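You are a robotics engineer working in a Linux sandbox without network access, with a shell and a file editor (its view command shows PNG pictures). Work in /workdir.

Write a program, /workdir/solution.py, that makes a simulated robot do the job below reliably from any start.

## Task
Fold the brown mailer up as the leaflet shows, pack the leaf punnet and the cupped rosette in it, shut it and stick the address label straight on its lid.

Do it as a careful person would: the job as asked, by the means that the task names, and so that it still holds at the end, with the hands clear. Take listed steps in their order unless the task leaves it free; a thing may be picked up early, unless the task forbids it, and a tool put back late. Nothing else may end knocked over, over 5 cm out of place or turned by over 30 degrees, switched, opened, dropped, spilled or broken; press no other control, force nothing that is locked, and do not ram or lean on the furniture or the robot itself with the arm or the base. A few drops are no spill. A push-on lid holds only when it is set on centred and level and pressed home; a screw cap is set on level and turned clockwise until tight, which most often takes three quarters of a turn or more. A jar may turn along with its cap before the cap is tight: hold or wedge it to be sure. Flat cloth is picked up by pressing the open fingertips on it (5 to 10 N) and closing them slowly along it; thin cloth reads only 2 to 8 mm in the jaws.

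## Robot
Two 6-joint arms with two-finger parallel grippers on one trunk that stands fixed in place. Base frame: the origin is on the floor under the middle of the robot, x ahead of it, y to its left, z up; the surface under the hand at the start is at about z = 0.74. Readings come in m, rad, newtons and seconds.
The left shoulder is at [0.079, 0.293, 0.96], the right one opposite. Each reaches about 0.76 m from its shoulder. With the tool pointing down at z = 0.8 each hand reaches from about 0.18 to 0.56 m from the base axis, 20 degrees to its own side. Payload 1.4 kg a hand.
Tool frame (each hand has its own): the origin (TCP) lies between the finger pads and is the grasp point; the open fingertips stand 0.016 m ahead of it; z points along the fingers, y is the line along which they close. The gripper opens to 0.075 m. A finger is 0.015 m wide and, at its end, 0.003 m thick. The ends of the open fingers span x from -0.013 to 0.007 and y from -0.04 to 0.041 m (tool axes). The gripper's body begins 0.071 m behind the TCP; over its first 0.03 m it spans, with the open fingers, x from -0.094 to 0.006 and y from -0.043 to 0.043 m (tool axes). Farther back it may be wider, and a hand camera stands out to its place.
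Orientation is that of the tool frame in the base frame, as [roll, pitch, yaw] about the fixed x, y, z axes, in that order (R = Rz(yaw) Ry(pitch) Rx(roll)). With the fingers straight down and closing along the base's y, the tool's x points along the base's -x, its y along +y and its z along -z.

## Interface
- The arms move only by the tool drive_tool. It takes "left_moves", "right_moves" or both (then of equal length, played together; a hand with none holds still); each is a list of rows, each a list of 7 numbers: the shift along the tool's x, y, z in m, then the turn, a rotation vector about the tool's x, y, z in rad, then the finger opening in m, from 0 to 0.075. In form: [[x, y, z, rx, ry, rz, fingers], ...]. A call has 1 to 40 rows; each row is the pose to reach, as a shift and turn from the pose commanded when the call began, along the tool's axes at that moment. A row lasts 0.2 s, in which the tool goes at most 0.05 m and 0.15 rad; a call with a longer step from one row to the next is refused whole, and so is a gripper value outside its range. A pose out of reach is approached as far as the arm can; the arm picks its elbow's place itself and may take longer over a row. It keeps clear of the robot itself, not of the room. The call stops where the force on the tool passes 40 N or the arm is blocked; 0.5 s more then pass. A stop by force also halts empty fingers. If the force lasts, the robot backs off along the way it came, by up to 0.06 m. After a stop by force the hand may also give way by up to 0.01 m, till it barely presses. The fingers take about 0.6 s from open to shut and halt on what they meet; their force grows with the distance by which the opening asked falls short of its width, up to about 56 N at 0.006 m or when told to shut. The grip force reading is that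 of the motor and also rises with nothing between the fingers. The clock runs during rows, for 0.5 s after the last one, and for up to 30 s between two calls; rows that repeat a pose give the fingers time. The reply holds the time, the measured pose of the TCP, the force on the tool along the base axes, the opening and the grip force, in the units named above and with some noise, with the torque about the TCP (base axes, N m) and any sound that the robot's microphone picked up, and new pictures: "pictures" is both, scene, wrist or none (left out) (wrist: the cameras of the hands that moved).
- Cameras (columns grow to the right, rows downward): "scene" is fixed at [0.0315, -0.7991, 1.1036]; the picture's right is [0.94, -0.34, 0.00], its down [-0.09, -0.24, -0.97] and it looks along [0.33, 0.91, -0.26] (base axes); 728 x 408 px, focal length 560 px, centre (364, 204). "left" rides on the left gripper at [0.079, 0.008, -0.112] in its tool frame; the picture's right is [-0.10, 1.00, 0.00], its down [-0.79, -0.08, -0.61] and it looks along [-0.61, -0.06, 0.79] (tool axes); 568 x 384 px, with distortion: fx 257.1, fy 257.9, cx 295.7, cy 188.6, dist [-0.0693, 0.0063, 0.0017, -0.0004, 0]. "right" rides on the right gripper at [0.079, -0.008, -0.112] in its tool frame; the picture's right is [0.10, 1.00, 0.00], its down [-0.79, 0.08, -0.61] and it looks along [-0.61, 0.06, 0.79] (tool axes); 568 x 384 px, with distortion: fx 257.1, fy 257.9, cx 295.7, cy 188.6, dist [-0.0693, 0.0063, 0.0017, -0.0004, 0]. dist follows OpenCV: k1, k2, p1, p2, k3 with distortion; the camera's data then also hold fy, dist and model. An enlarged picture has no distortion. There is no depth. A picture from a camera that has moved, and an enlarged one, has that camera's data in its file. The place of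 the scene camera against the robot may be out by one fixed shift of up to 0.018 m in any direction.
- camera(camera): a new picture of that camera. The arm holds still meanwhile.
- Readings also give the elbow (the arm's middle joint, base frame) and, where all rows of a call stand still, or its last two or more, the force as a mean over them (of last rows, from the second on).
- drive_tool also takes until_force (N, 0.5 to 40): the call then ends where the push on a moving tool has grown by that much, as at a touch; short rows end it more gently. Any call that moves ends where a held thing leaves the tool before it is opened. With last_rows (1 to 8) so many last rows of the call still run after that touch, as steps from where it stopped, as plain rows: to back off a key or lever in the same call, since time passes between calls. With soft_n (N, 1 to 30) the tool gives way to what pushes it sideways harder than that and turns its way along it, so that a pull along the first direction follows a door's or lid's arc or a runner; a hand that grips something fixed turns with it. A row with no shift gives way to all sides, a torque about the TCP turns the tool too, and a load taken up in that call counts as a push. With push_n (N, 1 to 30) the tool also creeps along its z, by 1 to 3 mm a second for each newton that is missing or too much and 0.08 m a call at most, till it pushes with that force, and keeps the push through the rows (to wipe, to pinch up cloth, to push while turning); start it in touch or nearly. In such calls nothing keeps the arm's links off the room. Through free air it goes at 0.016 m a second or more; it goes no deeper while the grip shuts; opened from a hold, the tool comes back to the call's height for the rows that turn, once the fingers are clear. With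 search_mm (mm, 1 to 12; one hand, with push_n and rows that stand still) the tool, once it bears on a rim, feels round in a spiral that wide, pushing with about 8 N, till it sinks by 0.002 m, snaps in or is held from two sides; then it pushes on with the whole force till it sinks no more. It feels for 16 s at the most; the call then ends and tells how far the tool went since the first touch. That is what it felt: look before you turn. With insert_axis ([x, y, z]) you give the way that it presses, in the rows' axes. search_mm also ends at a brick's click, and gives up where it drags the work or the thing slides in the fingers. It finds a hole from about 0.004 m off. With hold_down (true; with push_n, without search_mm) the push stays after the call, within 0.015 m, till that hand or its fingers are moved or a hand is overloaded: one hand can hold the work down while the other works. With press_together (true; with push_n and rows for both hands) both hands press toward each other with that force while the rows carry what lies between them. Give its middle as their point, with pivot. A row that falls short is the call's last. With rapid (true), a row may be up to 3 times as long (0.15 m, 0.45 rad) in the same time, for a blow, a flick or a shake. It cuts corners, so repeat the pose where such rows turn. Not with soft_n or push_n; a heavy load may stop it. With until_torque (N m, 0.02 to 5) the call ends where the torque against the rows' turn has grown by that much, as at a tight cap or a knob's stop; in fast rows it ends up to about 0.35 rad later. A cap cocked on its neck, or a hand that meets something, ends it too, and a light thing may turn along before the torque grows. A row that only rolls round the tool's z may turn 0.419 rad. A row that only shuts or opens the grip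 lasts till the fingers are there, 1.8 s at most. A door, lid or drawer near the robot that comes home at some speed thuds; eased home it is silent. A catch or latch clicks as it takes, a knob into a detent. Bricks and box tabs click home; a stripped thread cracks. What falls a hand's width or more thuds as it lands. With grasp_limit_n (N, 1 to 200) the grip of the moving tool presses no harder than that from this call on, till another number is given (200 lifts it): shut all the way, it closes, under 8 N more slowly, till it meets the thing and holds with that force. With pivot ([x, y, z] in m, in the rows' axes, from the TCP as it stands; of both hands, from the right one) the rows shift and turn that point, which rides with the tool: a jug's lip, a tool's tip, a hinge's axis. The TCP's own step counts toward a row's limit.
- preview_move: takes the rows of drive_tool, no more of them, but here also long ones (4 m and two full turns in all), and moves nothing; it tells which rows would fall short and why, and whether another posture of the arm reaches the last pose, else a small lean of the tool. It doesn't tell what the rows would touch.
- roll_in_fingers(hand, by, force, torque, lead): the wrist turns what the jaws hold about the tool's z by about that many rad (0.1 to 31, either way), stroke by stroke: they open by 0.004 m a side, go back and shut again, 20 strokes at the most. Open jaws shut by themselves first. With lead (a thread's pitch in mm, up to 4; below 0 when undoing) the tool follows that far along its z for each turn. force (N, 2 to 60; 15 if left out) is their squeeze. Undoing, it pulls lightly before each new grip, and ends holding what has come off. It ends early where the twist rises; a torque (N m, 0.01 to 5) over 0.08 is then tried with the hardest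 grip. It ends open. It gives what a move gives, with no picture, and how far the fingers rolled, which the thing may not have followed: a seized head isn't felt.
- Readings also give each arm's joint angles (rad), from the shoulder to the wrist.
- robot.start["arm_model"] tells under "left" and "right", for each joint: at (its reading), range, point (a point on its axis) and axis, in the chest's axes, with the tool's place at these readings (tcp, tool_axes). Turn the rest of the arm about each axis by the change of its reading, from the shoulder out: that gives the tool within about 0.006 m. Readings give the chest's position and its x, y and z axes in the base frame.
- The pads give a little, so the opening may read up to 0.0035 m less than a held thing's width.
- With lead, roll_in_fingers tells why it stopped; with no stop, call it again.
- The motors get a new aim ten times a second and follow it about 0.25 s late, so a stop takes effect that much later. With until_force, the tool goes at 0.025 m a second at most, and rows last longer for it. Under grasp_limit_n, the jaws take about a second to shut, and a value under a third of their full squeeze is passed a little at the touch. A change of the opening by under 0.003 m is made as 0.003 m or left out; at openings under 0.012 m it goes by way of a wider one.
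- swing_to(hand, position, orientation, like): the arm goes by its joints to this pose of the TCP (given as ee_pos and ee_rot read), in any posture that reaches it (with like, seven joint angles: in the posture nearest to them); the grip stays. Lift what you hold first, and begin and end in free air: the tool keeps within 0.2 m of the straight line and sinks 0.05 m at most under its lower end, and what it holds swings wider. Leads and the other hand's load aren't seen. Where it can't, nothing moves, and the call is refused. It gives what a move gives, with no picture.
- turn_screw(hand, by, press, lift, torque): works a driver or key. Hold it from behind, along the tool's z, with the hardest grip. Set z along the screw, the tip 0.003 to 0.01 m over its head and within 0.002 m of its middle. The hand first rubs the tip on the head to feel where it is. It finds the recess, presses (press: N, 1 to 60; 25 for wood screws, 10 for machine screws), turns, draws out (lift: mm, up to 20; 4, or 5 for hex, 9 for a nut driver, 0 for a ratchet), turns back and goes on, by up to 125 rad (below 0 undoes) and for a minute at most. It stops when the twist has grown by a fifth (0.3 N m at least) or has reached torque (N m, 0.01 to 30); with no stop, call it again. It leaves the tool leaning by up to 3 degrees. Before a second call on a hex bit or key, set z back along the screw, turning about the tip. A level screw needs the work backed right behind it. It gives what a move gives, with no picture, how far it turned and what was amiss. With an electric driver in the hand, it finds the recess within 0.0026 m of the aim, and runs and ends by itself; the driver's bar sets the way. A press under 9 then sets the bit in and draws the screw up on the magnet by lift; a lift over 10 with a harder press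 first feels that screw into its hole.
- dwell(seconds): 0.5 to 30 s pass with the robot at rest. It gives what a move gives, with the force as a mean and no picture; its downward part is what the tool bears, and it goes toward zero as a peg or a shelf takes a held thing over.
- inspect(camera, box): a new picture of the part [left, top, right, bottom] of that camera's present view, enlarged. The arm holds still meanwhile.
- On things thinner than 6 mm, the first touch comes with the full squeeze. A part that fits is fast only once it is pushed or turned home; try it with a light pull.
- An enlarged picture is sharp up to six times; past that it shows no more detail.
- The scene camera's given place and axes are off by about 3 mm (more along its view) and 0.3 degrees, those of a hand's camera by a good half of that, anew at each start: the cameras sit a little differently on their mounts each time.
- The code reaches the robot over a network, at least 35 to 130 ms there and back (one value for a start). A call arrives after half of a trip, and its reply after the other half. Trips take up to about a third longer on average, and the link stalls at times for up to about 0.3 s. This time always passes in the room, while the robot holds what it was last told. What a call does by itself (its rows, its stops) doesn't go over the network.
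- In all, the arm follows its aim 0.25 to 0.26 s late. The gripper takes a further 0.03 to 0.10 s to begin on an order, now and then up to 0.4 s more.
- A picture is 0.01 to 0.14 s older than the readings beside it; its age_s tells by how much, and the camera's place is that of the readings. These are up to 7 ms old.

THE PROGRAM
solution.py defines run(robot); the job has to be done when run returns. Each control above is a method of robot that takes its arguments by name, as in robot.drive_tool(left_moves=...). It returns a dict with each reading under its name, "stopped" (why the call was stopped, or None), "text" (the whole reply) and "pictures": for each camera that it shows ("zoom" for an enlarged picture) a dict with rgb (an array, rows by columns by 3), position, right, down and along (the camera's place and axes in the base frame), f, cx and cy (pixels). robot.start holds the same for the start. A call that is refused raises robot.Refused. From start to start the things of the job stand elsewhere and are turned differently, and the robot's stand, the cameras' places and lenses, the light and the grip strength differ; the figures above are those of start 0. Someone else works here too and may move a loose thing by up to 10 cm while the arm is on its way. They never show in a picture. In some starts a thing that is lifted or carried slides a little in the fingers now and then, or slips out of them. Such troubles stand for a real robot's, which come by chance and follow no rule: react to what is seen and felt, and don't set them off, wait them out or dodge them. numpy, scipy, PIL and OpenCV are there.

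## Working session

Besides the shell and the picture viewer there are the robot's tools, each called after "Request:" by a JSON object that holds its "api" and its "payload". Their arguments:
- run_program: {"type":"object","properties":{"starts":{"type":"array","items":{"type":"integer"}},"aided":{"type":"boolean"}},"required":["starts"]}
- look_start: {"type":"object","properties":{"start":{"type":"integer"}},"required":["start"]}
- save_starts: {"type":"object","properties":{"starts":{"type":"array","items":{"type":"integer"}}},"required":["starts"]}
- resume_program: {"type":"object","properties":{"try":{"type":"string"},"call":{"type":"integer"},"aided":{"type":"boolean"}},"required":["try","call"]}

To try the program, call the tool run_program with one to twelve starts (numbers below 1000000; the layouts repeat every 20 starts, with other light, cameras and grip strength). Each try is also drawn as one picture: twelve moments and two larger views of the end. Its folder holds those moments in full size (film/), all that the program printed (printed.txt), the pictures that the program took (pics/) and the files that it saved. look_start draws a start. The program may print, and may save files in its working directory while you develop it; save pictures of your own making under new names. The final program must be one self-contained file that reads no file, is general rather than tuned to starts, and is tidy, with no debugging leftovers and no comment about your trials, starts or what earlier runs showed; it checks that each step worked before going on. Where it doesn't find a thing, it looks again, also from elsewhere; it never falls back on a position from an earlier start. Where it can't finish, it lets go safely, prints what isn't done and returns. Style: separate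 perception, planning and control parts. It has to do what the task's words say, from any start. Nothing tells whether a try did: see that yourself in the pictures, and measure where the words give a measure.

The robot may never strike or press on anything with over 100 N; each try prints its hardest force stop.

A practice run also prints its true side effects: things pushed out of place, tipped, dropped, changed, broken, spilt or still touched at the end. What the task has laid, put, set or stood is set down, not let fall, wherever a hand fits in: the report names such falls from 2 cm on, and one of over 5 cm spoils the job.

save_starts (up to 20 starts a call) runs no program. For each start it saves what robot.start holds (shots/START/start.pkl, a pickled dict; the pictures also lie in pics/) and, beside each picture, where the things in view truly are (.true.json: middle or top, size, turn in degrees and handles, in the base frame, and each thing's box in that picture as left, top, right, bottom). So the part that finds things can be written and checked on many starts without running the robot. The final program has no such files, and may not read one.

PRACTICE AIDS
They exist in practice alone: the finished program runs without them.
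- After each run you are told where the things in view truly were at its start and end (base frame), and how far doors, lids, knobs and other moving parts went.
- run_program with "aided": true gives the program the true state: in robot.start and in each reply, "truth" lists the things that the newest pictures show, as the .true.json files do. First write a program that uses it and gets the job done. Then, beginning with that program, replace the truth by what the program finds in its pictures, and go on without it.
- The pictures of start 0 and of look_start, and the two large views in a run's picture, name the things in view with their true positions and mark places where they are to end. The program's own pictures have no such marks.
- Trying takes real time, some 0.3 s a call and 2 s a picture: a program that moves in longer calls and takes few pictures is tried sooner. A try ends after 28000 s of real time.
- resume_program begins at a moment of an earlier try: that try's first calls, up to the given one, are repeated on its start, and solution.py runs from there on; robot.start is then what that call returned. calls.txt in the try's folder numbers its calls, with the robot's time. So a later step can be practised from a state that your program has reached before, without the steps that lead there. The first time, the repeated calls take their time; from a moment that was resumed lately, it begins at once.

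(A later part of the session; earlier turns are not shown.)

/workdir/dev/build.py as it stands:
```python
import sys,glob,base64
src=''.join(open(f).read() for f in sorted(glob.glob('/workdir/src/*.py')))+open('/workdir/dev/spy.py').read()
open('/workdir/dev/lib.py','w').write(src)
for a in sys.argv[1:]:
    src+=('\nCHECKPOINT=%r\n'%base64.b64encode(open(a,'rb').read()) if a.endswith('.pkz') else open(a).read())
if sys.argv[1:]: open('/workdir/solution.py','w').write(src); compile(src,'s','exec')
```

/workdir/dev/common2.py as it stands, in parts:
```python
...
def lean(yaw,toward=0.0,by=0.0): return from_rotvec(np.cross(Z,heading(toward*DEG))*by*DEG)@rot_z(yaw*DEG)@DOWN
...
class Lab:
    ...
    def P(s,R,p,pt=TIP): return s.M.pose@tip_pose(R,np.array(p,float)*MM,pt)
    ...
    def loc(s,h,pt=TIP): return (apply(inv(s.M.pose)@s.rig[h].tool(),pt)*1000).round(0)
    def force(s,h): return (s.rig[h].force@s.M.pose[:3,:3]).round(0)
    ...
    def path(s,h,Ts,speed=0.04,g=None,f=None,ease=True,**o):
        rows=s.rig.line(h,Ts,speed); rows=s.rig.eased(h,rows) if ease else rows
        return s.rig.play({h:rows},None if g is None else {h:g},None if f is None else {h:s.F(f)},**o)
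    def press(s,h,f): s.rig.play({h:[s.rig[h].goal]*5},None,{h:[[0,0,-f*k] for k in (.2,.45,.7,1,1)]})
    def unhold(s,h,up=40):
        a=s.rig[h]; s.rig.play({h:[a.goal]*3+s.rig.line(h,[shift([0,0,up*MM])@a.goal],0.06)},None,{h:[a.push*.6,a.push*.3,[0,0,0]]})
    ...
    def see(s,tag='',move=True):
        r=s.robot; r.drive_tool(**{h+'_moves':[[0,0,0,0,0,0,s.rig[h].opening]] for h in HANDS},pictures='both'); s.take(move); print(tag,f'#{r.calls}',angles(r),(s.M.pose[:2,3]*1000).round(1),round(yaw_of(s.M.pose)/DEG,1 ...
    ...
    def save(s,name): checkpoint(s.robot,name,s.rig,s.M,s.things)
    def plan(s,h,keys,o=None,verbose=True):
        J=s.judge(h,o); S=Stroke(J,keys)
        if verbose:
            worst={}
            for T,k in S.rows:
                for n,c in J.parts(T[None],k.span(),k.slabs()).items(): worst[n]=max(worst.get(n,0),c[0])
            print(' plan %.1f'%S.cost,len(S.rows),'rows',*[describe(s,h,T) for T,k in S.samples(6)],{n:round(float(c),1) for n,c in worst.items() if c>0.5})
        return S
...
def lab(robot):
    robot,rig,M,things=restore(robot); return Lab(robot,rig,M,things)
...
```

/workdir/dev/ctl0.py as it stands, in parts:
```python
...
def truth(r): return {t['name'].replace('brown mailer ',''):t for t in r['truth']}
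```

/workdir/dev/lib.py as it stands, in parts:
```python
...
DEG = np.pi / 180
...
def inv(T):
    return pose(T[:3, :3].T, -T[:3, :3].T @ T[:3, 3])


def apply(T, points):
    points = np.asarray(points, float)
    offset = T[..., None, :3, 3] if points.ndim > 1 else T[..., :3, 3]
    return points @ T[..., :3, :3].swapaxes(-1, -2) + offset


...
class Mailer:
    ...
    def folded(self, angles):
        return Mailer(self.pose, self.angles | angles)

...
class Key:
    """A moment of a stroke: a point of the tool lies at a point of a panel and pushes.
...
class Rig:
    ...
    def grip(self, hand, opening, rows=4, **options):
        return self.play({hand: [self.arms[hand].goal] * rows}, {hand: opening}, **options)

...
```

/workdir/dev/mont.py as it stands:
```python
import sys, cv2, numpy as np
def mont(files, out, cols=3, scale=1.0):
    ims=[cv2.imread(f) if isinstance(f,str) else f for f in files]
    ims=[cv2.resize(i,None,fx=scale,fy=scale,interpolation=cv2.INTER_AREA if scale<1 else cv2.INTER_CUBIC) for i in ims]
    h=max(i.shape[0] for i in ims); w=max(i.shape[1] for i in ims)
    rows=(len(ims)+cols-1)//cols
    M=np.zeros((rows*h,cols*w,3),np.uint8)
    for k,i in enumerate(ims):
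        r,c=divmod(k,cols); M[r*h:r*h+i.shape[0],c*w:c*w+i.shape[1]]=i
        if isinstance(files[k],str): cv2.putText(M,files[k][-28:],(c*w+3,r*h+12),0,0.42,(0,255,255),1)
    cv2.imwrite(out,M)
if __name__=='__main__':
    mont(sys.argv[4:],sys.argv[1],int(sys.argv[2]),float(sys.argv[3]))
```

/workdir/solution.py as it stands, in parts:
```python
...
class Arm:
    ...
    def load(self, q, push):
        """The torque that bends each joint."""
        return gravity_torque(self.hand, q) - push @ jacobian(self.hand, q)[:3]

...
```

Request:
{"api": "resume_program", "payload": {"try": "047_start1", "call": 170, "aided": true}}

```text
start 1: the program ran to its end; ended at 474 s after 19 calls; force stops 0; side effects: post box left dust is still touched; post box left back ear is still touched; post box right inner is still touched; picture: runs/051_start1/film.png
truly, at the start (base frame, m): brown mailer middle [0.282, -0.097, 0.741], turned -84.0 degrees; leaf punnet middle [0.357, 0.23, 0.76], turned -59.0 degrees; brown mailer inside top [0.286, -0.096, 0.743], turned -84.0 degrees; cupped rosette middle [0.442, 0.282, 0.763], turned -59.0 degrees; address label middle [0.419, -0.427, 0.815], turned -106.0 degrees; brown mailer right back ear middle [0.371, -0.189, 0.741], turned to 0.0 degrees (shut 90.0, open 0.0); brown mailer right outer wall middle [0.294, -0.211, 0.741], turned to -0.0 degrees (shut 90.0, open 0.0); brown mailer left inner wall middle [0.264, 0.086, 0.741], turned to -0.0 degrees (shut 90.0, open 0.0); brown mailer right wall top middle [0.298, -0.246, 0.741], turned to -0.0 degrees (shut 90.0, open 0.0); brown mailer left wall top middle [0.267, 0.052, 0.741], turned to -0.0 degrees (shut 90.0, open 0.0); brown mailer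 back wall middle [0.363, -0.088, 0.741], turned to -0.0 degrees (shut 90.0, open 0.0); brown mailer right inner wall middle [0.301, -0.28, 0.741], turned to -0.0 degrees (shut 90.0, open 0.0); brown mailer right lid wing middle [0.45, -0.175, 0.741], turned to 0.0 degrees (shut 90.0, open 0.0); brown mailer left outer wall middle [0.271, 0.018, 0.741], turned to -0.0 degrees (shut 90.0, open 0.0); brown mailer left back ear middle [0.351, 0.012, 0.741], turned to 0.0 degrees (shut 90.0, open 0.0); brown mailer right front ear middle [0.214, -0.206, 0.741], turned to -0.0 degrees (shut 90.0, open 0.0)
truly, at the end (base frame, m): brown mailer middle [0.352, -0.091, 0.742], turned -69.0 degrees; leaf punnet middle [0.357, 0.231, 0.76], turned -59.0 degrees; brown mailer inside top [0.356, -0.089, 0.743], turned -69.0 degrees; address label middle [0.419, -0.427, 0.815], turned -106.0 degrees; brown mailer right outer wall middle [0.382, -0.169, 0.774], turned to 89.2 degrees (shut 90.0, open 0.0); brown mailer right inner wall middle [0.377, -0.156, 0.778], turned to 101.1 degrees (shut 90.0, open 0.0); brown mailer left back ear middle [0.364, 0.022, 0.771], turned to -7.2 degrees (shut 90.0, open 0.0); brown mailer right wall top middle [0.381, -0.166, 0.807], turned to 65.0 degrees (shut 90.0, open 0.0); brown mailer right front ear middle [0.348, -0.178, 0.776], turned to 89.2 degrees (shut 90.0, open 0.0); brown mailer left outer wall middle [0.312, 0.017, 0.742], turned to 0.7 degrees (shut 90.0, open 0.0); brown mailer left wall top middle [0.3, 0.049, 0.742], turned to -0.3 degrees (shut 90.0, open 0.0); brown mailer left lid wing middle [0.364, 0.015, 0.851], turned to -3.9 degrees (shut 90.0, open 0.0); brown mailer left inner wall middle [0.288, 0.081, 0.742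], turned to 0.2 degrees (shut 90.0, open 0.0); brown mailer right lid wing middle [0.429, -0.163, 0.852], turned to 1.3 degrees (shut 90.0, open 0.0); brown mailer back wall middle [0.397, -0.074, 0.773], turned to 91.4 degrees (shut 90.0, open 0.0); brown mailer front wall middle [0.3, -0.111, 0.772], turned to 76.3 degrees (shut 90.0, open 0.0)
truly, parts that move: brown mailer right back ear turns from 90 (shut) to 0 (open) degrees: 0 at the start, 0 to 89.8 on the way, 89.4 at the end; brown mailer right outer wall turns from 90 (shut) to 0 (open) degrees: -0 at the start, -0 to 89.8 on the way, 89.2 at the end; brown mailer left inner wall turns from 90 (shut) to 0 (open) degrees: -0 at the start, -0 to 0.2 on the way, 0.2 at the end; brown mailer right wall top turns from 90 (shut) to 0 (open) degrees: -0 at the start, -0 to 75.4 on the way, 65 at the end; brown mailer left wall top turns from 90 (shut) to 0 (open) degrees: -0 at the start, -0.3 to -0 on the way, -0.3 at the end; brown mailer back wall turns from 90 (shut) to 0 (open) degrees: -0 at the start, -0 to 91.4 on the way, 91.4 at the end; brown mailer right inner wall turns from 90 (shut) to 0 (open) degrees: -0 at the start, -0 to 108.1 on the way, 101.1 at the end; brown mailer right lid wing turns from 90 (shut) to 0 (open) degrees: 0 at the start, 0 to 1.3 on the way, 1.3 at the end
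start #171 B=60 F=87 rbe=89 rfe=89 ri=105 ro=90 rt=74 [355.  -89.8] -72.5 1
 plan 0.8 13 rows (90,270,36) (90,270,36) (90,270,36) (90,270,36) (90,270,36) (90,270,36) {}
light #176 B=60 F=87 lbe=-6 rbe=89 rfe=89 ri=105 ro=90 rt=75 [355.  -89.8] -72.5 0
0.0093 7.0
let go #180 B=60 F=85 rbe=89 rfe=89 ri=105 ro=90 rt=75 [354.6 -90.4] -71.6 0
checkpoint letgo call 180
 plan 57.8 29 rows (6,149,54) (6,149,54) (6,149,54) (4,151,53) (357,165,46) (351,177,44) {'left wing': 7.3, 'board': 3.9}
   [-115.   67.   23.] [-103.   71.   34.] [-4. -2.  4.] 2 F=80 lbe=-5 rbe=89 rfe=89 ri=105 ro=90 rt=75 ([0.356, -0.091, 0.742], -72.0, 0)
   [-115.   61.   28.] [-103.   62.   38.] [2. 5. 7.] 2 F=80 lbe=-4 rbe=90 rfe=89 ri=105 ro=90 rt=75 ([0.357, -0.092, 0.742], -71.0, 0)
   [-120.   49.   34.] [-103.   49.   40.] [-2.  6. 10.] 6 F=80 lbe=-7 lw=2 rbe=90 rfe=89 ri=106 ro=90 rt=74 ([0.35, -0.091, 0.744], -68.0, 3)
raised #185 F=80 lbe=-7 lw=2 rbe=90 rfe=89 ri=107 ro=90 rt=73 [350.3 -91.1] -67.7 3
checkpoint raised call 185
hard #187 F=80 lbe=-7 lw=2 rbe=90 rfe=89 ri=108 ro=90 rt=72 [350.4 -91.1] -67.8 3
open #189 B=91 F=76 lbe=-7 lw=-4 rfe=89 ri=101 ro=89 rt=65 [352.3 -91.1] -69.5 0
checkpoint open call 189
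```

```bash
cd /workdir; cat > dev/e25.py <<'E'
def run(robot):
    L=lab(robot); L.see('start',move=False); a=L.rig['right']; T=a.goal
    L.rig.grip('right',0,rows=4,grasp_limit_n=14); L.see('sq',move=False)
    for f in (12,22,32):
        L.press('right',f); L.see('p%d'%f,move=False); print(L.loc('right'),L.force('right'),a.width)
    L.press('right',0); L.rig.grip('right',0.03,grasp_limit_n=200); L.see('open'); L.save('open')
    R=lean(90,270,30); L.path('right',[L.P(R,(80,-30,85))]); L.path('right',[L.P(R,(80,-12,75))],g=0); L.path('right',[L.P(R,(80,-5,66))],g=0); L.see('on',move=False)
    for f in (8,16,28):
        L.press('right',f); L.see('p%d'%f,move=False); print(L.loc('right'),L.force('right'))
    L.unhold('right'); L.see('pressed'); L.save('pressed')
E
python3 dev/build.py runs/051_start1/ck_raised.pkz dev/common2.py dev/e25.py
```

```text
(no output)
```

Request:
{"api": "resume_program", "payload": {"try": "051_start1", "call": 185, "aided": true}}

```text
start 1: the program ran to its end; ended at 502 s after 24 calls; force stops 1, the hardest at 40 N; side effects: post box left dust is still touched; post box left back ear is still touched; picture: runs/052_start1/film.png
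truly, at the start (base frame, m): brown mailer middle [0.282, -0.097, 0.741], turned -84.0 degrees; leaf punnet middle [0.357, 0.23, 0.76], turned -59.0 degrees; brown mailer inside top [0.286, -0.096, 0.743], turned -84.0 degrees; cupped rosette middle [0.442, 0.282, 0.763], turned -59.0 degrees; address label middle [0.419, -0.427, 0.815], turned -106.0 degrees; brown mailer right back ear middle [0.371, -0.189, 0.741], turned to 0.0 degrees (shut 90.0, open 0.0); brown mailer right outer wall middle [0.294, -0.211, 0.741], turned to -0.0 degrees (shut 90.0, open 0.0); brown mailer left inner wall middle [0.264, 0.086, 0.741], turned to -0.0 degrees (shut 90.0, open 0.0); brown mailer right wall top middle [0.298, -0.246, 0.741], turned to -0.0 degrees (shut 90.0, open 0.0); brown mailer left wall top middle [0.267, 0.052, 0.741], turned to -0.0 degrees (shut 90.0, open 0.0); brown mailer back wall middle [0.363, -0.088, 0.741], turned to -0.0 degrees (shut 90.0, open 0.0); brown mailer right inner wall middle [0.301, -0.28, 0.741], turned to -0.0 degrees (shut 90.0, open 0.0); brown mailer right lid wing middle [0.45, -0.175, 0.741], turned to 0.0 degrees (shut 90.0, open 0.0); brown mailer left outer wall middle [0.271, 0.018, 0.741], turned to -0.0 degrees (shut 90.0, open 0.0); brown mailer left back ear middle [0.351, 0.012, 0.741], turned to 0.0 degrees (shut 90.0, open 0.0); brown mailer right front ear middle [0.214, -0.206, 0.741], turned to -0.0 degrees (shut 90.0, open 0.0)
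truly, at the end (base frame, m): brown mailer middle [0.349, -0.09, 0.742], turned -72.0 degrees; leaf punnet middle [0.357, 0.231, 0.76], turned -59.0 degrees; brown mailer inside top [0.353, -0.089, 0.743], turned -72.0 degrees; address label middle [0.419, -0.427, 0.815], turned -106.0 degrees; brown mailer left back ear middle [0.364, 0.022, 0.771], turned to -3.6 degrees (shut 90.0, open 0.0); brown mailer left outer wall middle [0.312, 0.019, 0.742], turned to 0.3 degrees (shut 90.0, open 0.0); brown mailer right inner wall middle [0.389, -0.209, 0.788], turned to 65.4 degrees (shut 90.0, open 0.0); brown mailer left wall top middle [0.301, 0.052, 0.742], turned to -0.3 degrees (shut 90.0, open 0.0); brown mailer right front ear middle [0.329, -0.182, 0.778], turned to 86.9 degrees (shut 90.0, open 0.0); brown mailer right lid wing middle [0.425, -0.164, 0.852], turned to 0.1 degrees (shut 90.0, open 0.0); brown mailer left lid wing middle [0.365, 0.016, 0.852], turned to -1.6 degrees (shut 90.0, open 0.0); brown mailer left inner wall middle [0.29, 0.084, 0.742], turned to 0.2 degrees (shut 90.0, open 0.0); brown mailer right back ear middle [0.401, -0.157, 0.772], turned to 88.5 degrees (shut 90.0, open 0.0); brown mailer right outer wall middle [0.385, -0.198, 0.751], turned to 16.4 degrees (shut 90.0, open 0.0); brown mailer right wall top middle [0.395, -0.228, 0.763], turned to 50.6 degrees (shut 90.0, open 0.0); brown mailer lid middle [0.395, -0.074, 0.852], turned to 0.6 degrees (shut 90.0, open 0.0)
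truly, parts that move: brown mailer right back ear turns from 90 (shut) to 0 (open) degrees: 0 at the start, 0 to 89.8 on the way, 88.5 at the end; brown mailer right outer wall turns from 90 (shut) to 0 (open) degrees: -0 at the start, -0 to 89.8 on the way, 16.4 at the end; brown mailer left inner wall turns from 90 (shut) to 0 (open) degrees: -0 at the start, -0 to 0.2 on the way, 0.2 at the end; brown mailer right wall top turns from 90 (shut) to 0 (open) degrees: -0 at the start, -0 to 75.4 on the way, 50.6 at the end; brown mailer left wall top turns from 90 (shut) to 0 (open) degrees: -0 at the start, -0.3 to -0 on the way, -0.3 at the end; brown mailer back wall turns from 90 (shut) to 0 (open) degrees: -0 at the start, -0 to 90.1 on the way, 89.9 at the end; brown mailer right inner wall turns from 90 (shut) to 0 (open) degrees: -0 at the start, -0 to 110 on the way, 65.4 at the end; brown mailer right lid wing turns from 90 (shut) to 0 (open) degrees: 0 at the start, 0 to 1.3 on the way, 0.1 at the end
start #186 F=80 lbe=-7 lw=2 rbe=90 rfe=89 ri=108 ro=90 rt=72 [350.3 -91.1] -67.7 3
sq #188 F=80 lbe=-8 lw=2 rbe=90 rfe=89 ri=109 ro=90 rt=71 [350.3 -91.1] -67.7 3
p12 #190 F=80 lbe=-8 lw=2 rbe=90 rfe=89 ri=109 ro=90 rt=71 [350.3 -91.1] -67.7 3
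[77. -1. 23.] [-1.  1. 12.] 0.0087
  !! 191 None ["right hand out of reach, approached as far as the arm can: row 5 (row 5: the arm would meet the robot's body; short by 0.015 m and 0.052 rad)"]
p22 #192 F=80 lbe=-8 lw=2 rbe=90 rfe=89 ri=110 ro=90 rt=70 [350.3 -91.1] -67.7 3
[77. -8. 19.] [-1.  0. 17.] 0.0087
  !! 193 None ["right hand out of reach, approached as far as the arm can: row 1 (row 1: the arm would meet the robot's body; short by 0.039 m and 0.122 rad)"]
p32 #194 B=73 F=80 lbe=-8 lw=2 rbe=90 rfe=89 ri=110 ro=90 rt=70 [350.3 -91.1] -67.7 3
[77. -7. 19.] [-1. -0. 18.] 0.0087
  !! 197 stopped in row 1 (right hand): the force on the tool passed its limit at 40 N (the readings are from after the stop); the commanded pose is now the measured one []
open #197 B=90 F=77 lbe=-5 lw=-2 rfe=89 ri=106 ro=90 rt=66 [346.4 -91.8] -71.5 0
checkpoint open call 197
on #201 rbe=88 rfe=48 ri=65 ro=28 rt=53 [346.4 -91.8] -71.5 0
p8 #203 rbe=88 rfe=46 ri=61 ro=25 rt=58 [346.4 -91.8] -71.5 0
[106. -34.  58.] [ 5. -4. 18.]
p16 #205 lbe=11 lw=7 rbe=88 rfe=73 ri=83 rt=68 [346.4 -91.8] -71.5 0
[113. -35.  50.] [ 6.  2. 12.]
p28 #207 B=90 F=56 rfe=78 ri=65 ro=15 [346.4 -91.8] -71.5 0
[  91. -147.    9.] [1. 0. 0.]
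pressed #209 lbe=-4 lw=-2 rbe=88 rfe=87 ri=65 ro=16 rt=51 [348.6 -90. ] -71.5 0
checkpoint pressed call 209
```

```bash
cd /workdir; grep -v checkpoint runs/048_start1/printed.txt | head -20
cat > dev/e26.py <<'E'
def backfold(M):
    K=lambda a,p,Q,**o:Key(M.folded({'back':a*DEG}),'back',p,(0,0,Q),**o)
    up=[(74,(104,166,-14),1.5),(90,(85,160,-5),1.5),(112,(70,135,-4),2),(132,(55,102,-3),3),(150,(55,98,-3),5)]
    return [K(70,(150,166,-22),0)]+[K(*k) for k in up]+[K(168,(55,98,-3),9),K(168,(55,98,-3),9,rows=2,stop=True)]+[K(a,p,Q/2) for a,p,Q in up[:0:-1]]+[K(82,(95,160,-25),0),K(82,(150,160,-30),0)]
def part(S,a,b):
    S=copy.copy(S); S.rows=S.rows[a:b]; return S
def run(robot):
    L=lab(robot); L.see('start'); S=L.plan('right',backfold(L.M)); n=[j+1 for j,(T,k) in enumerate(S.rows) if k.stop][0]
    for wait in (0,0,30):
        L.run(part(S,0,n))
        if wait: L.robot.dwell(seconds=wait); L.see('held',move=False)
        L.run(part(S,n,None),False); L.see('released')
    L.robot.dwell(seconds=30); L.see('later')
E
python3 dev/build.py runs/032_start1/ck_b2.pkz dev/common2.py dev/e26.py
```

```text
on #173 B=60 F=87 rbe=89 rfe=89 ri=101 ro=90 rt=78 [355.  -89.8] -72.5 1
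  ~~ 174 heard: click
p6 #175 B=60 F=87 rbe=89 rfe=89 ri=99 ro=90 rt=80 [355.  -89.8] -72.5 1
[81. -3. 66.] [-0.  0. 10.]
p14 #177 B=60 F=88 rbe=89 rfe=89 ri=99 ro=90 rt=80 [355.  -89.8] -72.5 1
[81. -4. 65.] [ 0. -2. 16.]
p25 #179 B=60 F=88 rbe=89 rfe=89 ri=95 ro=90 rt=84 [355.  -89.6] -72.6 1
[81. -4. 65.] [-1. -0. 24.]
pressed #181 F=88 rbe=89 rfe=89 ri=95 ro=90 rt=84 [354.9 -90.2] -72.6 1
let go #184 B=59 F=87 rbe=89 rfe=89 ri=95 ro=90 rt=84 [ 386.2 -147. ] -76.1 0
free #186 B=59 F=87 rbe=89 rfe=89 ri=95 ro=90 rt=84 [ 386.2 -147. ] -76.1 0
```

Request:
{"api": "resume_program", "payload": {"try": "032_start1", "call": 125, "aided": true}}

```text
start 1: the program ran to its end; ended at 414 s after 17 calls; force stops 0; side effects: post box left inner is still touched; picture: runs/053_start1/film.png
truly, at the start (base frame, m): brown mailer middle [0.282, -0.097, 0.741], turned -84.0 degrees; leaf punnet middle [0.357, 0.23, 0.76], turned -59.0 degrees; brown mailer inside top [0.286, -0.096, 0.743], turned -84.0 degrees; cupped rosette middle [0.442, 0.282, 0.763], turned -59.0 degrees; address label middle [0.419, -0.427, 0.815], turned -106.0 degrees; brown mailer right back ear middle [0.371, -0.189, 0.741], turned to 0.0 degrees (shut 90.0, open 0.0); brown mailer right outer wall middle [0.294, -0.211, 0.741], turned to -0.0 degrees (shut 90.0, open 0.0); brown mailer left inner wall middle [0.264, 0.086, 0.741], turned to -0.0 degrees (shut 90.0, open 0.0); brown mailer right wall top middle [0.298, -0.246, 0.741], turned to -0.0 degrees (shut 90.0, open 0.0); brown mailer left wall top middle [0.267, 0.052, 0.741], turned to -0.0 degrees (shut 90.0, open 0.0); brown mailer back wall middle [0.363, -0.088, 0.741], turned to -0.0 degrees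 (shut 90.0, open 0.0); brown mailer right inner wall middle [0.301, -0.28, 0.741], turned to -0.0 degrees (shut 90.0, open 0.0); brown mailer right lid wing middle [0.45, -0.175, 0.741], turned to 0.0 degrees (shut 90.0, open 0.0); brown mailer left outer wall middle [0.271, 0.018, 0.741], turned to -0.0 degrees (shut 90.0, open 0.0); brown mailer left back ear middle [0.351, 0.012, 0.741], turned to 0.0 degrees (shut 90.0, open 0.0); brown mailer right front ear middle [0.214, -0.206, 0.741], turned to -0.0 degrees (shut 90.0, open 0.0)
truly, at the end (base frame, m): brown mailer middle [0.338, -0.091, 0.742], turned -84.0 degrees; leaf punnet middle [0.357, 0.231, 0.76], turned -59.0 degrees; brown mailer inside top [0.342, -0.091, 0.743], turned -84.0 degrees; cupped rosette middle [0.443, 0.282, 0.763], turned -59.0 degrees; address label middle [0.419, -0.427, 0.815], turned -106.0 degrees; brown mailer left inner wall middle [0.317, 0.092, 0.741], turned to 0.3 degrees (shut 90.0, open 0.0); brown mailer left wall top middle [0.321, 0.058, 0.741], turned to -0.2 degrees (shut 90.0, open 0.0); brown mailer left outer wall middle [0.325, 0.023, 0.742], turned to -0.0 degrees (shut 90.0, open 0.0); brown mailer right lid wing middle [0.378, -0.182, 0.85], turned to 0.9 degrees (shut 90.0, open 0.0); brown mailer left back ear middle [0.385, 0.01, 0.774], turned to -44.5 degrees (shut 90.0, open 0.0); brown mailer right back ear middle [0.407, -0.179, 0.774], turned to -44.3 degrees (shut 90.0, open 0.0); brown mailer left front ear middle [0.256, 0.002, 0.762], turned to 0.7 degrees (shut 90.0, open 0.0); brown mailer left lid wing middle [0.357, 0.007, 0.85], turned to -0.0 degrees (shut 90.0, open 0.0); brown mailer right wall top middle [0.354, -0.24, 0.742],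 turned to 0.5 degrees (shut 90.0, open 0.0); brown mailer right inner wall middle [0.358, -0.274, 0.743], turned to 0.0 degrees (shut 90.0, open 0.0); brown mailer right outer wall middle [0.35, -0.205, 0.742], turned to 0.6 degrees (shut 90.0, open 0.0)
truly, parts that move: brown mailer right back ear turns from 90 (shut) to 0 (open) degrees: 0 at the start, -77.2 to 0 on the way, -44.3 at the end; brown mailer right outer wall turns from 90 (shut) to 0 (open) degrees: -0 at the start, -0 to 0.9 on the way, 0.6 at the end; brown mailer left inner wall turns from 90 (shut) to 0 (open) degrees: -0 at the start, -0 to 0.3 on the way, 0.3 at the end; brown mailer right wall top turns from 90 (shut) to 0 (open) degrees: -0 at the start, -0 to 0.5 on the way, 0.5 at the end; brown mailer left wall top turns from 90 (shut) to 0 (open) degrees: -0 at the start, -0.3 to -0 on the way, -0.2 at the end; brown mailer back wall turns from 90 (shut) to 0 (open) degrees: -0 at the start, -0 to 162.1 on the way, 162.1 at the end; brown mailer right inner wall turns from 90 (shut) to 0 (open) degrees: -0 at the start, -0 to -0 on the way, 0 at the end; brown mailer right lid wing turns from 90 (shut) to 0 (open) degrees: 0 at the start, 0 to 1.5 on the way, 0.9 at the end
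start #126 lbe=-7 rbe=-7 [338.8 -91. ] -83.3 0
 plan 0.7 58 rows (29,180,0) (57,136,5) (59,105,16) (59,105,16) (59,137,6) (59,180,0) {}
   [ 62. -12.  36.] [55.  2. 13.] [ 2.  6. 22.] 0 B=147 F=51 lbe=-21 L=11 rbe=-21 ([0.339, -0.091, 0.741], -83.0, 0)
released #130 lbe=-9 rbe=-9 [338.6 -91. ] -83.5 0
   [60. -9. 34.] [55.  2. 13.] [ 1.  6. 22.] 0 B=148 F=51 lbe=-23 L=6 rbe=-23 ([0.339, -0.091, 0.741], -83.0, 0)
released #134 lbe=-10 rbe=-10 [338.4 -91. ] -83.5 0
   [ 61. -10.  35.] [55.  2. 13.] [ 2.  7. 21.] 0 B=148 F=51 lbe=-24 L=8 rbe=-24 ([0.338, -0.091, 0.741], -83.0, 0)
held #138 B=162 lbe=-78 rbe=-77 [338.4 -91. ] -83.5 0
released #140 lbe=-45 rbe=-44 [337.7 -91. ] -83.6 0
later #142 lbe=-44 rbe=-44 [337.7 -91. ] -83.6 0
```

```bash
cd /workdir; ls runs/053_start1/pics | tr '\n' ' '; python3 dev/mont.py /tmp/m.png 2 0.8 $(ls runs/053_start1/pics/*scene.png | sed -n '3p;5p;7p;9p')
```

```text
173_left.json 173_left.png 173_right.json 173_right.png 173_scene.json 173_scene.png 174_left.json 174_left.png 174_right.json 174_right.png 174_scene.json 174_scene.png 176_right.json 176_right.png 176_scene.json 176_scene.png 178_left.json 178_left.png 178_right.json 178_right.png 178_scene.json 178_scene.png 180_right.json 180_right.png 180_scene.json 180_scene.png 182_left.json 182_left.png 182_right.json 182_right.png 182_scene.json 182_scene.png 184_right.json 184_right.png 184_scene.json 184_scene.png 187_left.json 187_left.png 187_right.json 187_right.png 187_scene.json 187_scene.png 189_left.json 189_left.png 189_right.json 189_right.png 189_scene.json 189_scene.png 192_left.json 192_left.png 192_right.json 192_right.png 192_scene.json 192_scene.png 
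```

```bash
cd /workdir/runs/053_start1/pics; python3 - <<'E'
import cv2,numpy as np
ims=[cv2.imread(f'{n}_scene.png')[60:400,230:560] for n in (173,178,182,192)]
cv2.imwrite('/tmp/m.png',np.hstack(ims))
E
```

```text
(no output)
```

View /tmp/m.png

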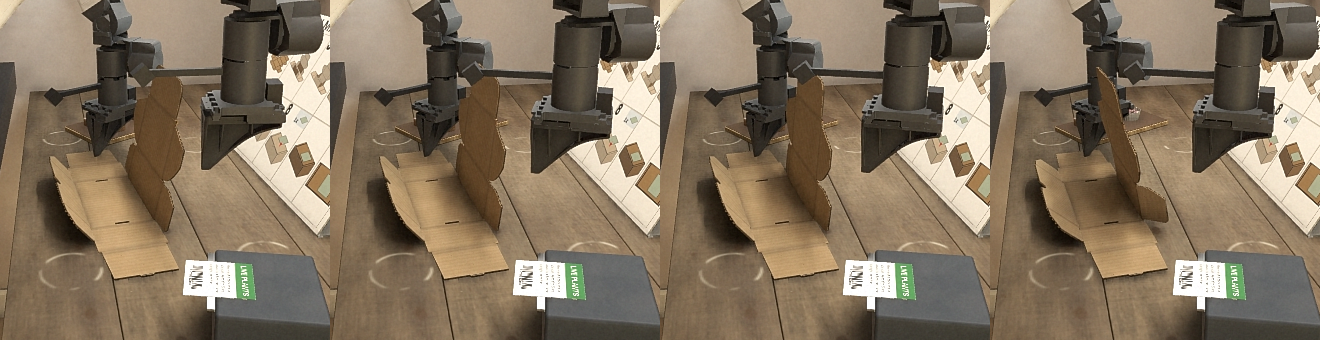

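```bash
cd /workdir
cat > dev/e26.py <<'E'
def backfold(M):
    K=lambda a,p,Q,**o:Key(M.folded({'back':a*DEG}),'back',p,(0,0,Q),**o)
    up=[(80,(104,166,-14),1.5),(95,(85,160,-5),1.5),(112,(70,135,-4),2),(132,(55,102,-3),3),(146,(55,98,-3),4)]
    return [K(70,(150,166,-22),0)]+[K(*k) for k in up]+[K(146,(55,98,-3),4,rows=2,stop=True)]+[K(a,p,Q/2) for a,p,Q in up[:0:-1]]+[K(82,(95,160,-25),0),K(82,(150,160,-30),0)]
def part(S,a,b):
    S=copy.copy(S); S.rows=S.rows[a:b]; return S
def bang(L):
    c=apply(inv(L.M.pose),L.robot.truth['right lid wing']['centre']); print('   B~%.1f'%(np.arctan2(c[2],c[1]-.049)/DEG))
def run(robot):
    L=lab(robot); L.see('start'); bang(L); S=L.plan('right',backfold(L.M)); n=[j+1 for j,(T,k) in enumerate(S.rows) if k.stop][0]
    for wait in (0,10,20,30,60,120):
        L.run(part(S,0,n))
        for k in range(0,wait,30): L.robot.dwell(seconds=min(30,wait))
        L.see('held %d'%wait,move=False)
        L.run(part(S,n,None),False); L.see('released'); bang(L)
    L.robot.dwell(seconds=30); L.see('later'); bang(L)
E
python3 dev/build.py runs/032_start1/ck_b2.pkz dev/common2.py dev/e26.py
```

```text
(no output)
```

Request:
{"api": "resume_program", "payload": {"try": "032_start1", "call": 125, "aided": true}}

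```text
start 1: the program ran to its end; ended at 676 s after 42 calls; force stops 0; side effects: post box left inner is still touched; picture: runs/054_start1/film.png
truly, at the start (base frame, m): brown mailer middle [0.282, -0.097, 0.741], turned -84.0 degrees; leaf punnet middle [0.357, 0.23, 0.76], turned -59.0 degrees; brown mailer inside top [0.286, -0.096, 0.743], turned -84.0 degrees; cupped rosette middle [0.442, 0.282, 0.763], turned -59.0 degrees; address label middle [0.419, -0.427, 0.815], turned -106.0 degrees; brown mailer right back ear middle [0.371, -0.189, 0.741], turned to 0.0 degrees (shut 90.0, open 0.0); brown mailer right outer wall middle [0.294, -0.211, 0.741], turned to -0.0 degrees (shut 90.0, open 0.0); brown mailer left inner wall middle [0.264, 0.086, 0.741], turned to -0.0 degrees (shut 90.0, open 0.0); brown mailer right wall top middle [0.298, -0.246, 0.741], turned to -0.0 degrees (shut 90.0, open 0.0); brown mailer left wall top middle [0.267, 0.052, 0.741], turned to -0.0 degrees (shut 90.0, open 0.0); brown mailer back wall middle [0.363, -0.088, 0.741], turned to -0.0 degrees (shut 90.0, open 0.0); brown mailer right inner wall middle [0.301, -0.28, 0.741], turned to -0.0 degrees (shut 90.0, open 0.0); brown mailer right lid wing middle [0.45, -0.175, 0.741], turned to 0.0 degrees (shut 90.0, open 0.0); brown mailer left outer wall middle [0.271, 0.018, 0.741], turned to -0.0 degrees (shut 90.0, open 0.0); brown mailer left back ear middle [0.351, 0.012, 0.741], turned to 0.0 degrees (shut 90.0, open 0.0); brown mailer right front ear middle [0.214, -0.206, 0.741], turned to -0.0 degrees (shut 90.0, open 0.0)
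truly, at the end (base frame, m): brown mailer middle [0.338, -0.091, 0.742], turned -84.0 degrees; leaf punnet middle [0.357, 0.231, 0.76], turned -59.0 degrees; brown mailer inside top [0.342, -0.091, 0.743], turned -84.0 degrees; cupped rosette middle [0.443, 0.282, 0.763], turned -59.0 degrees; address label middle [0.419, -0.427, 0.815], turned -106.0 degrees; brown mailer left inner wall middle [0.317, 0.092, 0.741], turned to 0.3 degrees (shut 90.0, open 0.0); brown mailer left wall top middle [0.321, 0.058, 0.741], turned to -0.2 degrees (shut 90.0, open 0.0); brown mailer left outer wall middle [0.325, 0.023, 0.742], turned to -0.0 degrees (shut 90.0, open 0.0); brown mailer right lid wing middle [0.383, -0.181, 0.851], turned to 1.3 degrees (shut 90.0, open 0.0); brown mailer left back ear middle [0.385, 0.012, 0.773], turned to -36.6 degrees (shut 90.0, open 0.0); brown mailer right back ear middle [0.407, -0.181, 0.773], turned to -36.6 degrees (shut 90.0, open 0.0); brown mailer left front ear middle [0.258, 0.002, 0.764], turned to 0.6 degrees (shut 90.0, open 0.0); brown mailer left lid wing middle [0.362, 0.007, 0.851], turned to -0.0 degrees (shut 90.0, open 0.0); brown mailer right wall top middle [0.355, -0.24, 0.742], turned to 0.4 degrees (shut 90.0, open 0.0); brown mailer right outer wall middle [0.351, -0.205, 0.742], turned to -0.0 degrees (shut 90.0, open 0.0); brown mailer right inner wall middle [0.358, -0.274, 0.742], turned to 0.0 degrees (shut 90.0, open 0.0)
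truly, parts that move: brown mailer right back ear turns from 90 (shut) to 0 (open) degrees: 0 at the start, -65.1 to 0 on the way, -36.6 at the end; brown mailer right outer wall turns from 90 (shut) to 0 (open) degrees: -0 at the start, -0 to -0 on the way, -0 at the end; brown mailer left inner wall turns from 90 (shut) to 0 (open) degrees: -0 at the start, -0 to 0.3 on the way, 0.3 at the end; brown mailer right wall top turns from 90 (shut) to 0 (open) degrees: -0 at the start, -0 to 0.5 on the way, 0.4 at the end; brown mailer left wall top turns from 90 (shut) to 0 (open) degrees: -0 at the start, -0.3 to -0 on the way, -0.2 at the end; brown mailer back wall turns from 90 (shut) to 0 (open) degrees: -0 at the start, -0 to 158.2 on the way, 158.2 at the end; brown mailer right inner wall turns from 90 (shut) to 0 (open) degrees: -0 at the start, -0 to -0 on the way, 0 at the end; brown mailer right lid wing turns from 90 (shut) to 0 (open) degrees: 0 at the start, 0 to 1.5 on the way, 1.3 at the end
start #126 lbe=-7 rbe=-7 [338.8 -91. ] -83.3 0
   B~77.1
 plan 0.7 54 rows (45,180,0) (68,134,3) (75,137,6) (75,137,6) (75,137,4) (75,180,0) {'tuck': 3.3}
   [ 62. -11.  42.] [55. 10. 30.] [ 2.  2. 12.] 0 B=145 F=51 lbe=-16 L=11 rbe=-16 ([0.339, -0.091, 0.741], -83.0, 0)
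held 0 #129 B=146 F=51 lbe=-20 L=10 rbe=-20 [338.8 -91. ] -83.3 0
released #131 lbe=-8 rbe=-8 [338.6 -91. ] -83.5 0
   B~82.7
   [ 64. -11.  42.] [55. 10. 30.] [ 2.  2. 12.] 0 B=145 F=51 lbe=-17 L=11 rbe=-17 ([0.339, -0.091, 0.741], -83.0, 0)
held 10 #135 B=149 F=51 lbe=-30 L=9 rbe=-30 [338.6 -91. ] -83.5 0
released #137 lbe=-14 rbe=-14 [338.6 -91. ] -83.5 0
   B~89.5
   [ 62. -10.  38.] [55. 10. 30.] [-0.  4. 11.] 0 B=147 F=51 lbe=-23 L=8 rbe=-23 ([0.339, -0.091, 0.741], -83.0, 0)
held 20 #141 B=152 F=51 lbe=-42 L=6 rbe=-42 [338.6 -91. ] -83.5 0
released #143 lbe=-22 rbe=-22 [338.4 -91. ] -83.5 0
   B~92.1
   [ 63. -11.  37.] [55. 11. 30.] [ 1.  4. 10.] 0 B=149 F=51 lbe=-29 L=8 rbe=-29 ([0.338, -0.091, 0.741], -83.0, 0)
held 30 #147 B=154 F=51 lbe=-50 L=6 rbe=-50 [338.4 -91. ] -83.5 0
released #149 lbe=-27 L=2 rbe=-27 [338.4 -91. ] -83.5 0
   B~93.6
   [61. -9. 36.] [55. 11. 30.] [1. 3. 9.] 0 B=150 F=51 lbe=-33 L=4 rbe=-33 ([0.338, -0.091, 0.741], -83.0, 0)
held 60 #154 B=155 F=51 lbe=-55 L=4 rbe=-55 [338.4 -91. ] -83.5 0
released #156 lbe=-30 rbe=-30 [338.4 -91. ] -83.5 0
   B~95.2
   [61. -9. 35.] [55. 11. 30.] [-0.  2.  8.] 0 B=150 F=51 lbe=-36 L=3 rbe=-36 ([0.338, -0.091, 0.741], -83.0, 0)
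held 120 #163 B=158 lbe=-65 L=3 rbe=-65 [338.4 -91. ] -83.5 0
released #165 lbe=-37 rbe=-37 [337.7 -91. ] -83.6 0
   B~97.3
later #167 lbe=-37 rbe=-37 [337.7 -91. ] -83.6 0
   B~97.3
```

```bash
cd /workdir
awk '/^def scoop/,/return S/' runs/025_start1/solution.py; tail -6 runs/025_start1/solution.py | cut -c1-300; cat runs/025_start1/printed.txt | cut -c1-170; python3 - <<'E'
import json
for t in json.load(open('/workdir/shots/1/pics/000_right.true.json')): print(t) if isinstance(t,dict) and ('back ear' in t['name'] or 'mailer' not in t['name'] or t['name']=='brown mailer') else None
E
```

```text
def scoop(L,h,keys,p,inward,hinge,axis,name,g=0.075,gap=8,corner=-1):
    """keys: (angle,trace,lam,tau,C,Q,deep,n rows,cut)"""
    out=inward+180; inward=heading(inward*DEG); p=np.array([p[0],p[1],-1.2]); hinge=np.array(hinge,float); k0=np.array(keys[0][:7],float)
    R0=padR(k0[1],out,k0[2],k0[3]); pt=TIP+[corner*0.0052,-np.sign(R0[:,1]@inward)*g/2,0]
    S=Stroke(h,g,pt); P=lambda q:L.P(R0,q,pt); M=L.M
    S.add(P(p-gap*inward+[0,0,4]),[0,0,0],M)
    for k,f in enumerate((.7,1.4,2,2)): S.add(P(p-gap*inward),[0,0,-f],M,k==3)
    for j,k in enumerate(np.minimum(np.arange(1,9)/6,1)): S.add(P(p-gap*inward*(1-k)),L.F(k0[4]*k*inward-Z*(2-k)),M,j==7)
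    for key in keys[1:]:
        k1=np.array(key[:7],float)
        for j in range(1,key[7]+1):
            a,tr,lam,tau,C,Q,deep=k0+(k1-k0)*j/key[7]; A=about(hinge,axis,a); q=apply(A,(p+inward*deep)*MM); t=unit(np.cross(axis,q-hinge*MM))
            S.add(L.P(padR(tr,out,lam,tau),q/MM,pt),L.F(C*A[:3,:3]@inward+t*Q),M.folded({name:a*DEG}),key[8]*(j==key[7]))
        k0=k1
    return S
    return S
def plan(L):
    S=scoop(L,'right',[(0,182,10,0,6,0,0),(8,182,10,0,6,1,0,7,2),(8,180,12,30,6,1,0,8,2),(8,148,22,30,5,1,0,8,2),(16,148,22,30,3.5,1.5,0,4,2),(30,148,22,30,3,1.5,3,6,2),(50,160,20,30,2,1,10,7,2),(75,170,20,30,0,1,25,8,2),(100,180,10,25,0,1,25,8,2)],(92,194.5),252,(0,49,0),X,'back')
    report(L,S); print([round(L.rig['right'].margin(r[0]),2) for r in S.rows if r[3]]); return S
def run(robot):
    L=lab(robot); S=plan(L); run_stroke(L,S); L.save('b100')
 stroke margin 0.53 {'lid': 8, 'tuck': 6, 'right wing': -8}
[np.float64(0.54), np.float64(0.56), np.float64(0.51), np.float64(0.66), np.float64(0.93), np.float64(0.89), np.float64(0.83), np.float64(0.64), np.float64(0.55), np.floa
   [ 92.2 203.3  -0. ] [ 94. 202.  -1.] [ 0.  -0.5  6.7]
   [ 86.2 192.   -0.1] [ 92. 194.  -1.] [0.8 7.1 3. ]
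   [ 86.4 189.9  12.6] [ 92. 193.  19.] [-0.2  5.4 -1.5] B=3.4 L=2.2 rw=0.5 ([0.287, -0.086, 0.741], -92.0, 0)
   [ 94.2 179.4  11.9] [ 92. 193.  19.] [ 0.8  7.6 -0.6] B=3.3 L=2.5 rw=0.5 ([0.282, -0.086, 0.741], -95.0, 0)
   [ 95.3 181.2  10.7] [ 92. 193.  19.] [ 1.3  5.8 -0.7] B=2.8 L=2.5 rw=0.5 ([0.282, -0.086, 0.741], -95.0, 0)
   [ 96.8 178.4  31.7] [ 92. 189.  39.] [ 1.6  5.9 -1.7] B=8.9 L=5.8 rw=4.2 ([0.282, -0.086, 0.741], -95.0, 0)
   [ 96.7 167.6  61.4] [ 91. 173.  70.] [ 3.3  6.  -1.5] B=18.0 L=10.6 rw=9.7 ([0.282, -0.086, 0.741], -95.0, 0)
   [ 94.  140.6  97.5] [ 89. 137. 103.] [2.1 4.7 0.7] B=35.7 L=10.6 rw=8.8 ([0.282, -0.086, 0.741], -95.0, 0)
   [ 87.9  86.7 115.4] [ 84.  82. 117.] [0.5 4.7 0.6] B=59.8 L=10.1 rw=5.7 ([0.282, -0.086, 0.741], -95.0, 0)
   [ 82.6  33.6 121.6] [ 84.  29. 120.] [1.1 3.1 1.3] B=86.3 L=8.0 rw=3.2 ([0.282, -0.086, 0.741], -95.0, 0)
checkpoint b100 call 75
```

```bash
cd /workdir; python3 - <<'E'
import json,pickle,glob
d=json.load(open('/workdir/shots/1/pics/000_right.true.json')); print(type(d), list(d)[:5] if isinstance(d,dict) else '')
L=d if isinstance(d,list) else [v for v in d.values() if isinstance(v,list)][0]
for t in L:
    if 'right back ear' in t['name'] or 'mailer' not in t['name'] or t['name']=='brown mailer' or 'inside' in t['name']: print(t)
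names=set()
for f in glob.glob('/workdir/shots/*/pics/*.true.json'):
    d=json.load(open(f)); L=d if isinstance(d,list) else [v for v in d.values() if isinstance(v,list)][0]
    names|={t['name'] for t in L}
print([n for n in names if 'brown mailer ' not in n])
E
cat dev/lay.py | head -30
```

```text
<class 'dict'> ['time_s', 'things']
{'name': 'brown mailer', 'centre': [0.282, -0.097, 0.741], 'size': [0.166, 0.098, 0.003], 'yaw': -84.0, 'tilt': 0, 'foot_top_z': [0.74, 0.743], 'box': [302, -22, 463, 82]}
{'name': 'leaf punnet', 'centre': [0.357, 0.23, 0.76], 'size': [0.085, 0.052, 0.017], 'yaw': -59.0, 'tilt': 0, 'foot_top_z': [0.752, 0.769], 'box': [542, 100, 603, 159]}
{'name': 'brown mailer inside', 'top': [0.286, -0.096, 0.743], 'size': [0.122, 0.071], 'yaw': -84.0}
{'name': 'cupped rosette', 'centre': [0.442, 0.282, 0.763], 'size': [0.048, 0.048, 0.023], 'yaw': -59.0, 'tilt': 0, 'foot_top_z': [0.752, 0.775], 'box': [551, 168, 589, 198]}
{'name': 'address label', 'centre': [0.419, -0.427, 0.815], 'size': [0.062, 0.072, 0.0], 'yaw': -106.0, 'tilt': 0, 'foot_top_z': [0.815, 0.816], 'box': [39, 109, 104, 183]}
{'name': 'brown mailer right back ear', 'centre': [0.371, -0.189, 0.741], 'handles': [[0.369, -0.205, 0.741]], 'moves': 'turns', 'axis': [-0.99, -0.1, 0.0], 'pivot': [0.371, -0.168, 0.741], 'now': 0.0, 'shut_open': [90.0, 0.0], 'box': [268, 79, 304, 124]}
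['leaf punnet', 'small brown potting board', 'address label', 'brown mailer', 'label feeder', 'cupped rosette']
from lib import *
import json,glob
ims=[]
for s in range(20):
    st=pickle.load(open(f'../shots/{s}/start.pkl','rb')); cell=0.0028; corner=(0.05,-0.6); size=(260,430)
    out=np.zeros(size+(3,),np.uint8)
    for c in ('left','right','scene'):
        p=Picture(st['pictures'][c])
        if c!='scene': p.free[215:]=0
        v,ok=p.level_view(p.rgb,0.74,corner,size,cell); out[ok]=v[ok]
    out=np.ascontiguousarray(out[::-1,::-1,::-1])
    px=lambda q:(int(size[1]-1-(q[1]-corner[1])/cell),int(size[0]-1-(q[0]-corner[0])/cell))
    T={}
    for f in glob.glob(f'../shots/{s}/pics/*.true.json'):
        d=json.load(open(f))
        for t in (d if isinstance(d,list) else d['things']): T[t['name']]=t
    m=T['brown mailer']; yaw=m['yaw']*DEG
    if np.sin(yaw)>0: yaw+=np.pi
    Bm=pose(rot_z(yaw),m['centre']); o=np.r_[BLANK_HALF,BLANK_HALF[::-1]*[-1,1]]
    cv2.polylines(out,[np.array([px(q) for q in apply(Bm,np.c_[o,o[:,0]*0])])],True,(0,255,0),1)
    l=T.get('address label')
    if l:
        y=l['yaw']*DEG; y+=np.pi*(np.sin(y)>0); L=pose(rot_z(y),l['centre']); cv2.polylines(out,[np.array([px(q) for q in apply(L,[[-.06,-.012,0],[.06,-.012,0],[.06,.106,0],[-.06,.106,0]])])],True,(0,0,255),1)
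    for x in (0.16,0.35,0.6): cv2.line(out,px((x,-0.6)),px((x,0.6)),(255,128,0),1)
    cv2.line(out,px((0.05,0)),px((0.8,0)),(255,128,0),1)
    cv2.putText(out,str(s),(3,16),0,0.6,(0,255,255),2); ims.append(out)
cv2.imwrite('a.png',np.vstack([np.hstack(ims[i*4:i*4+4]) for i in range(5)]))
```

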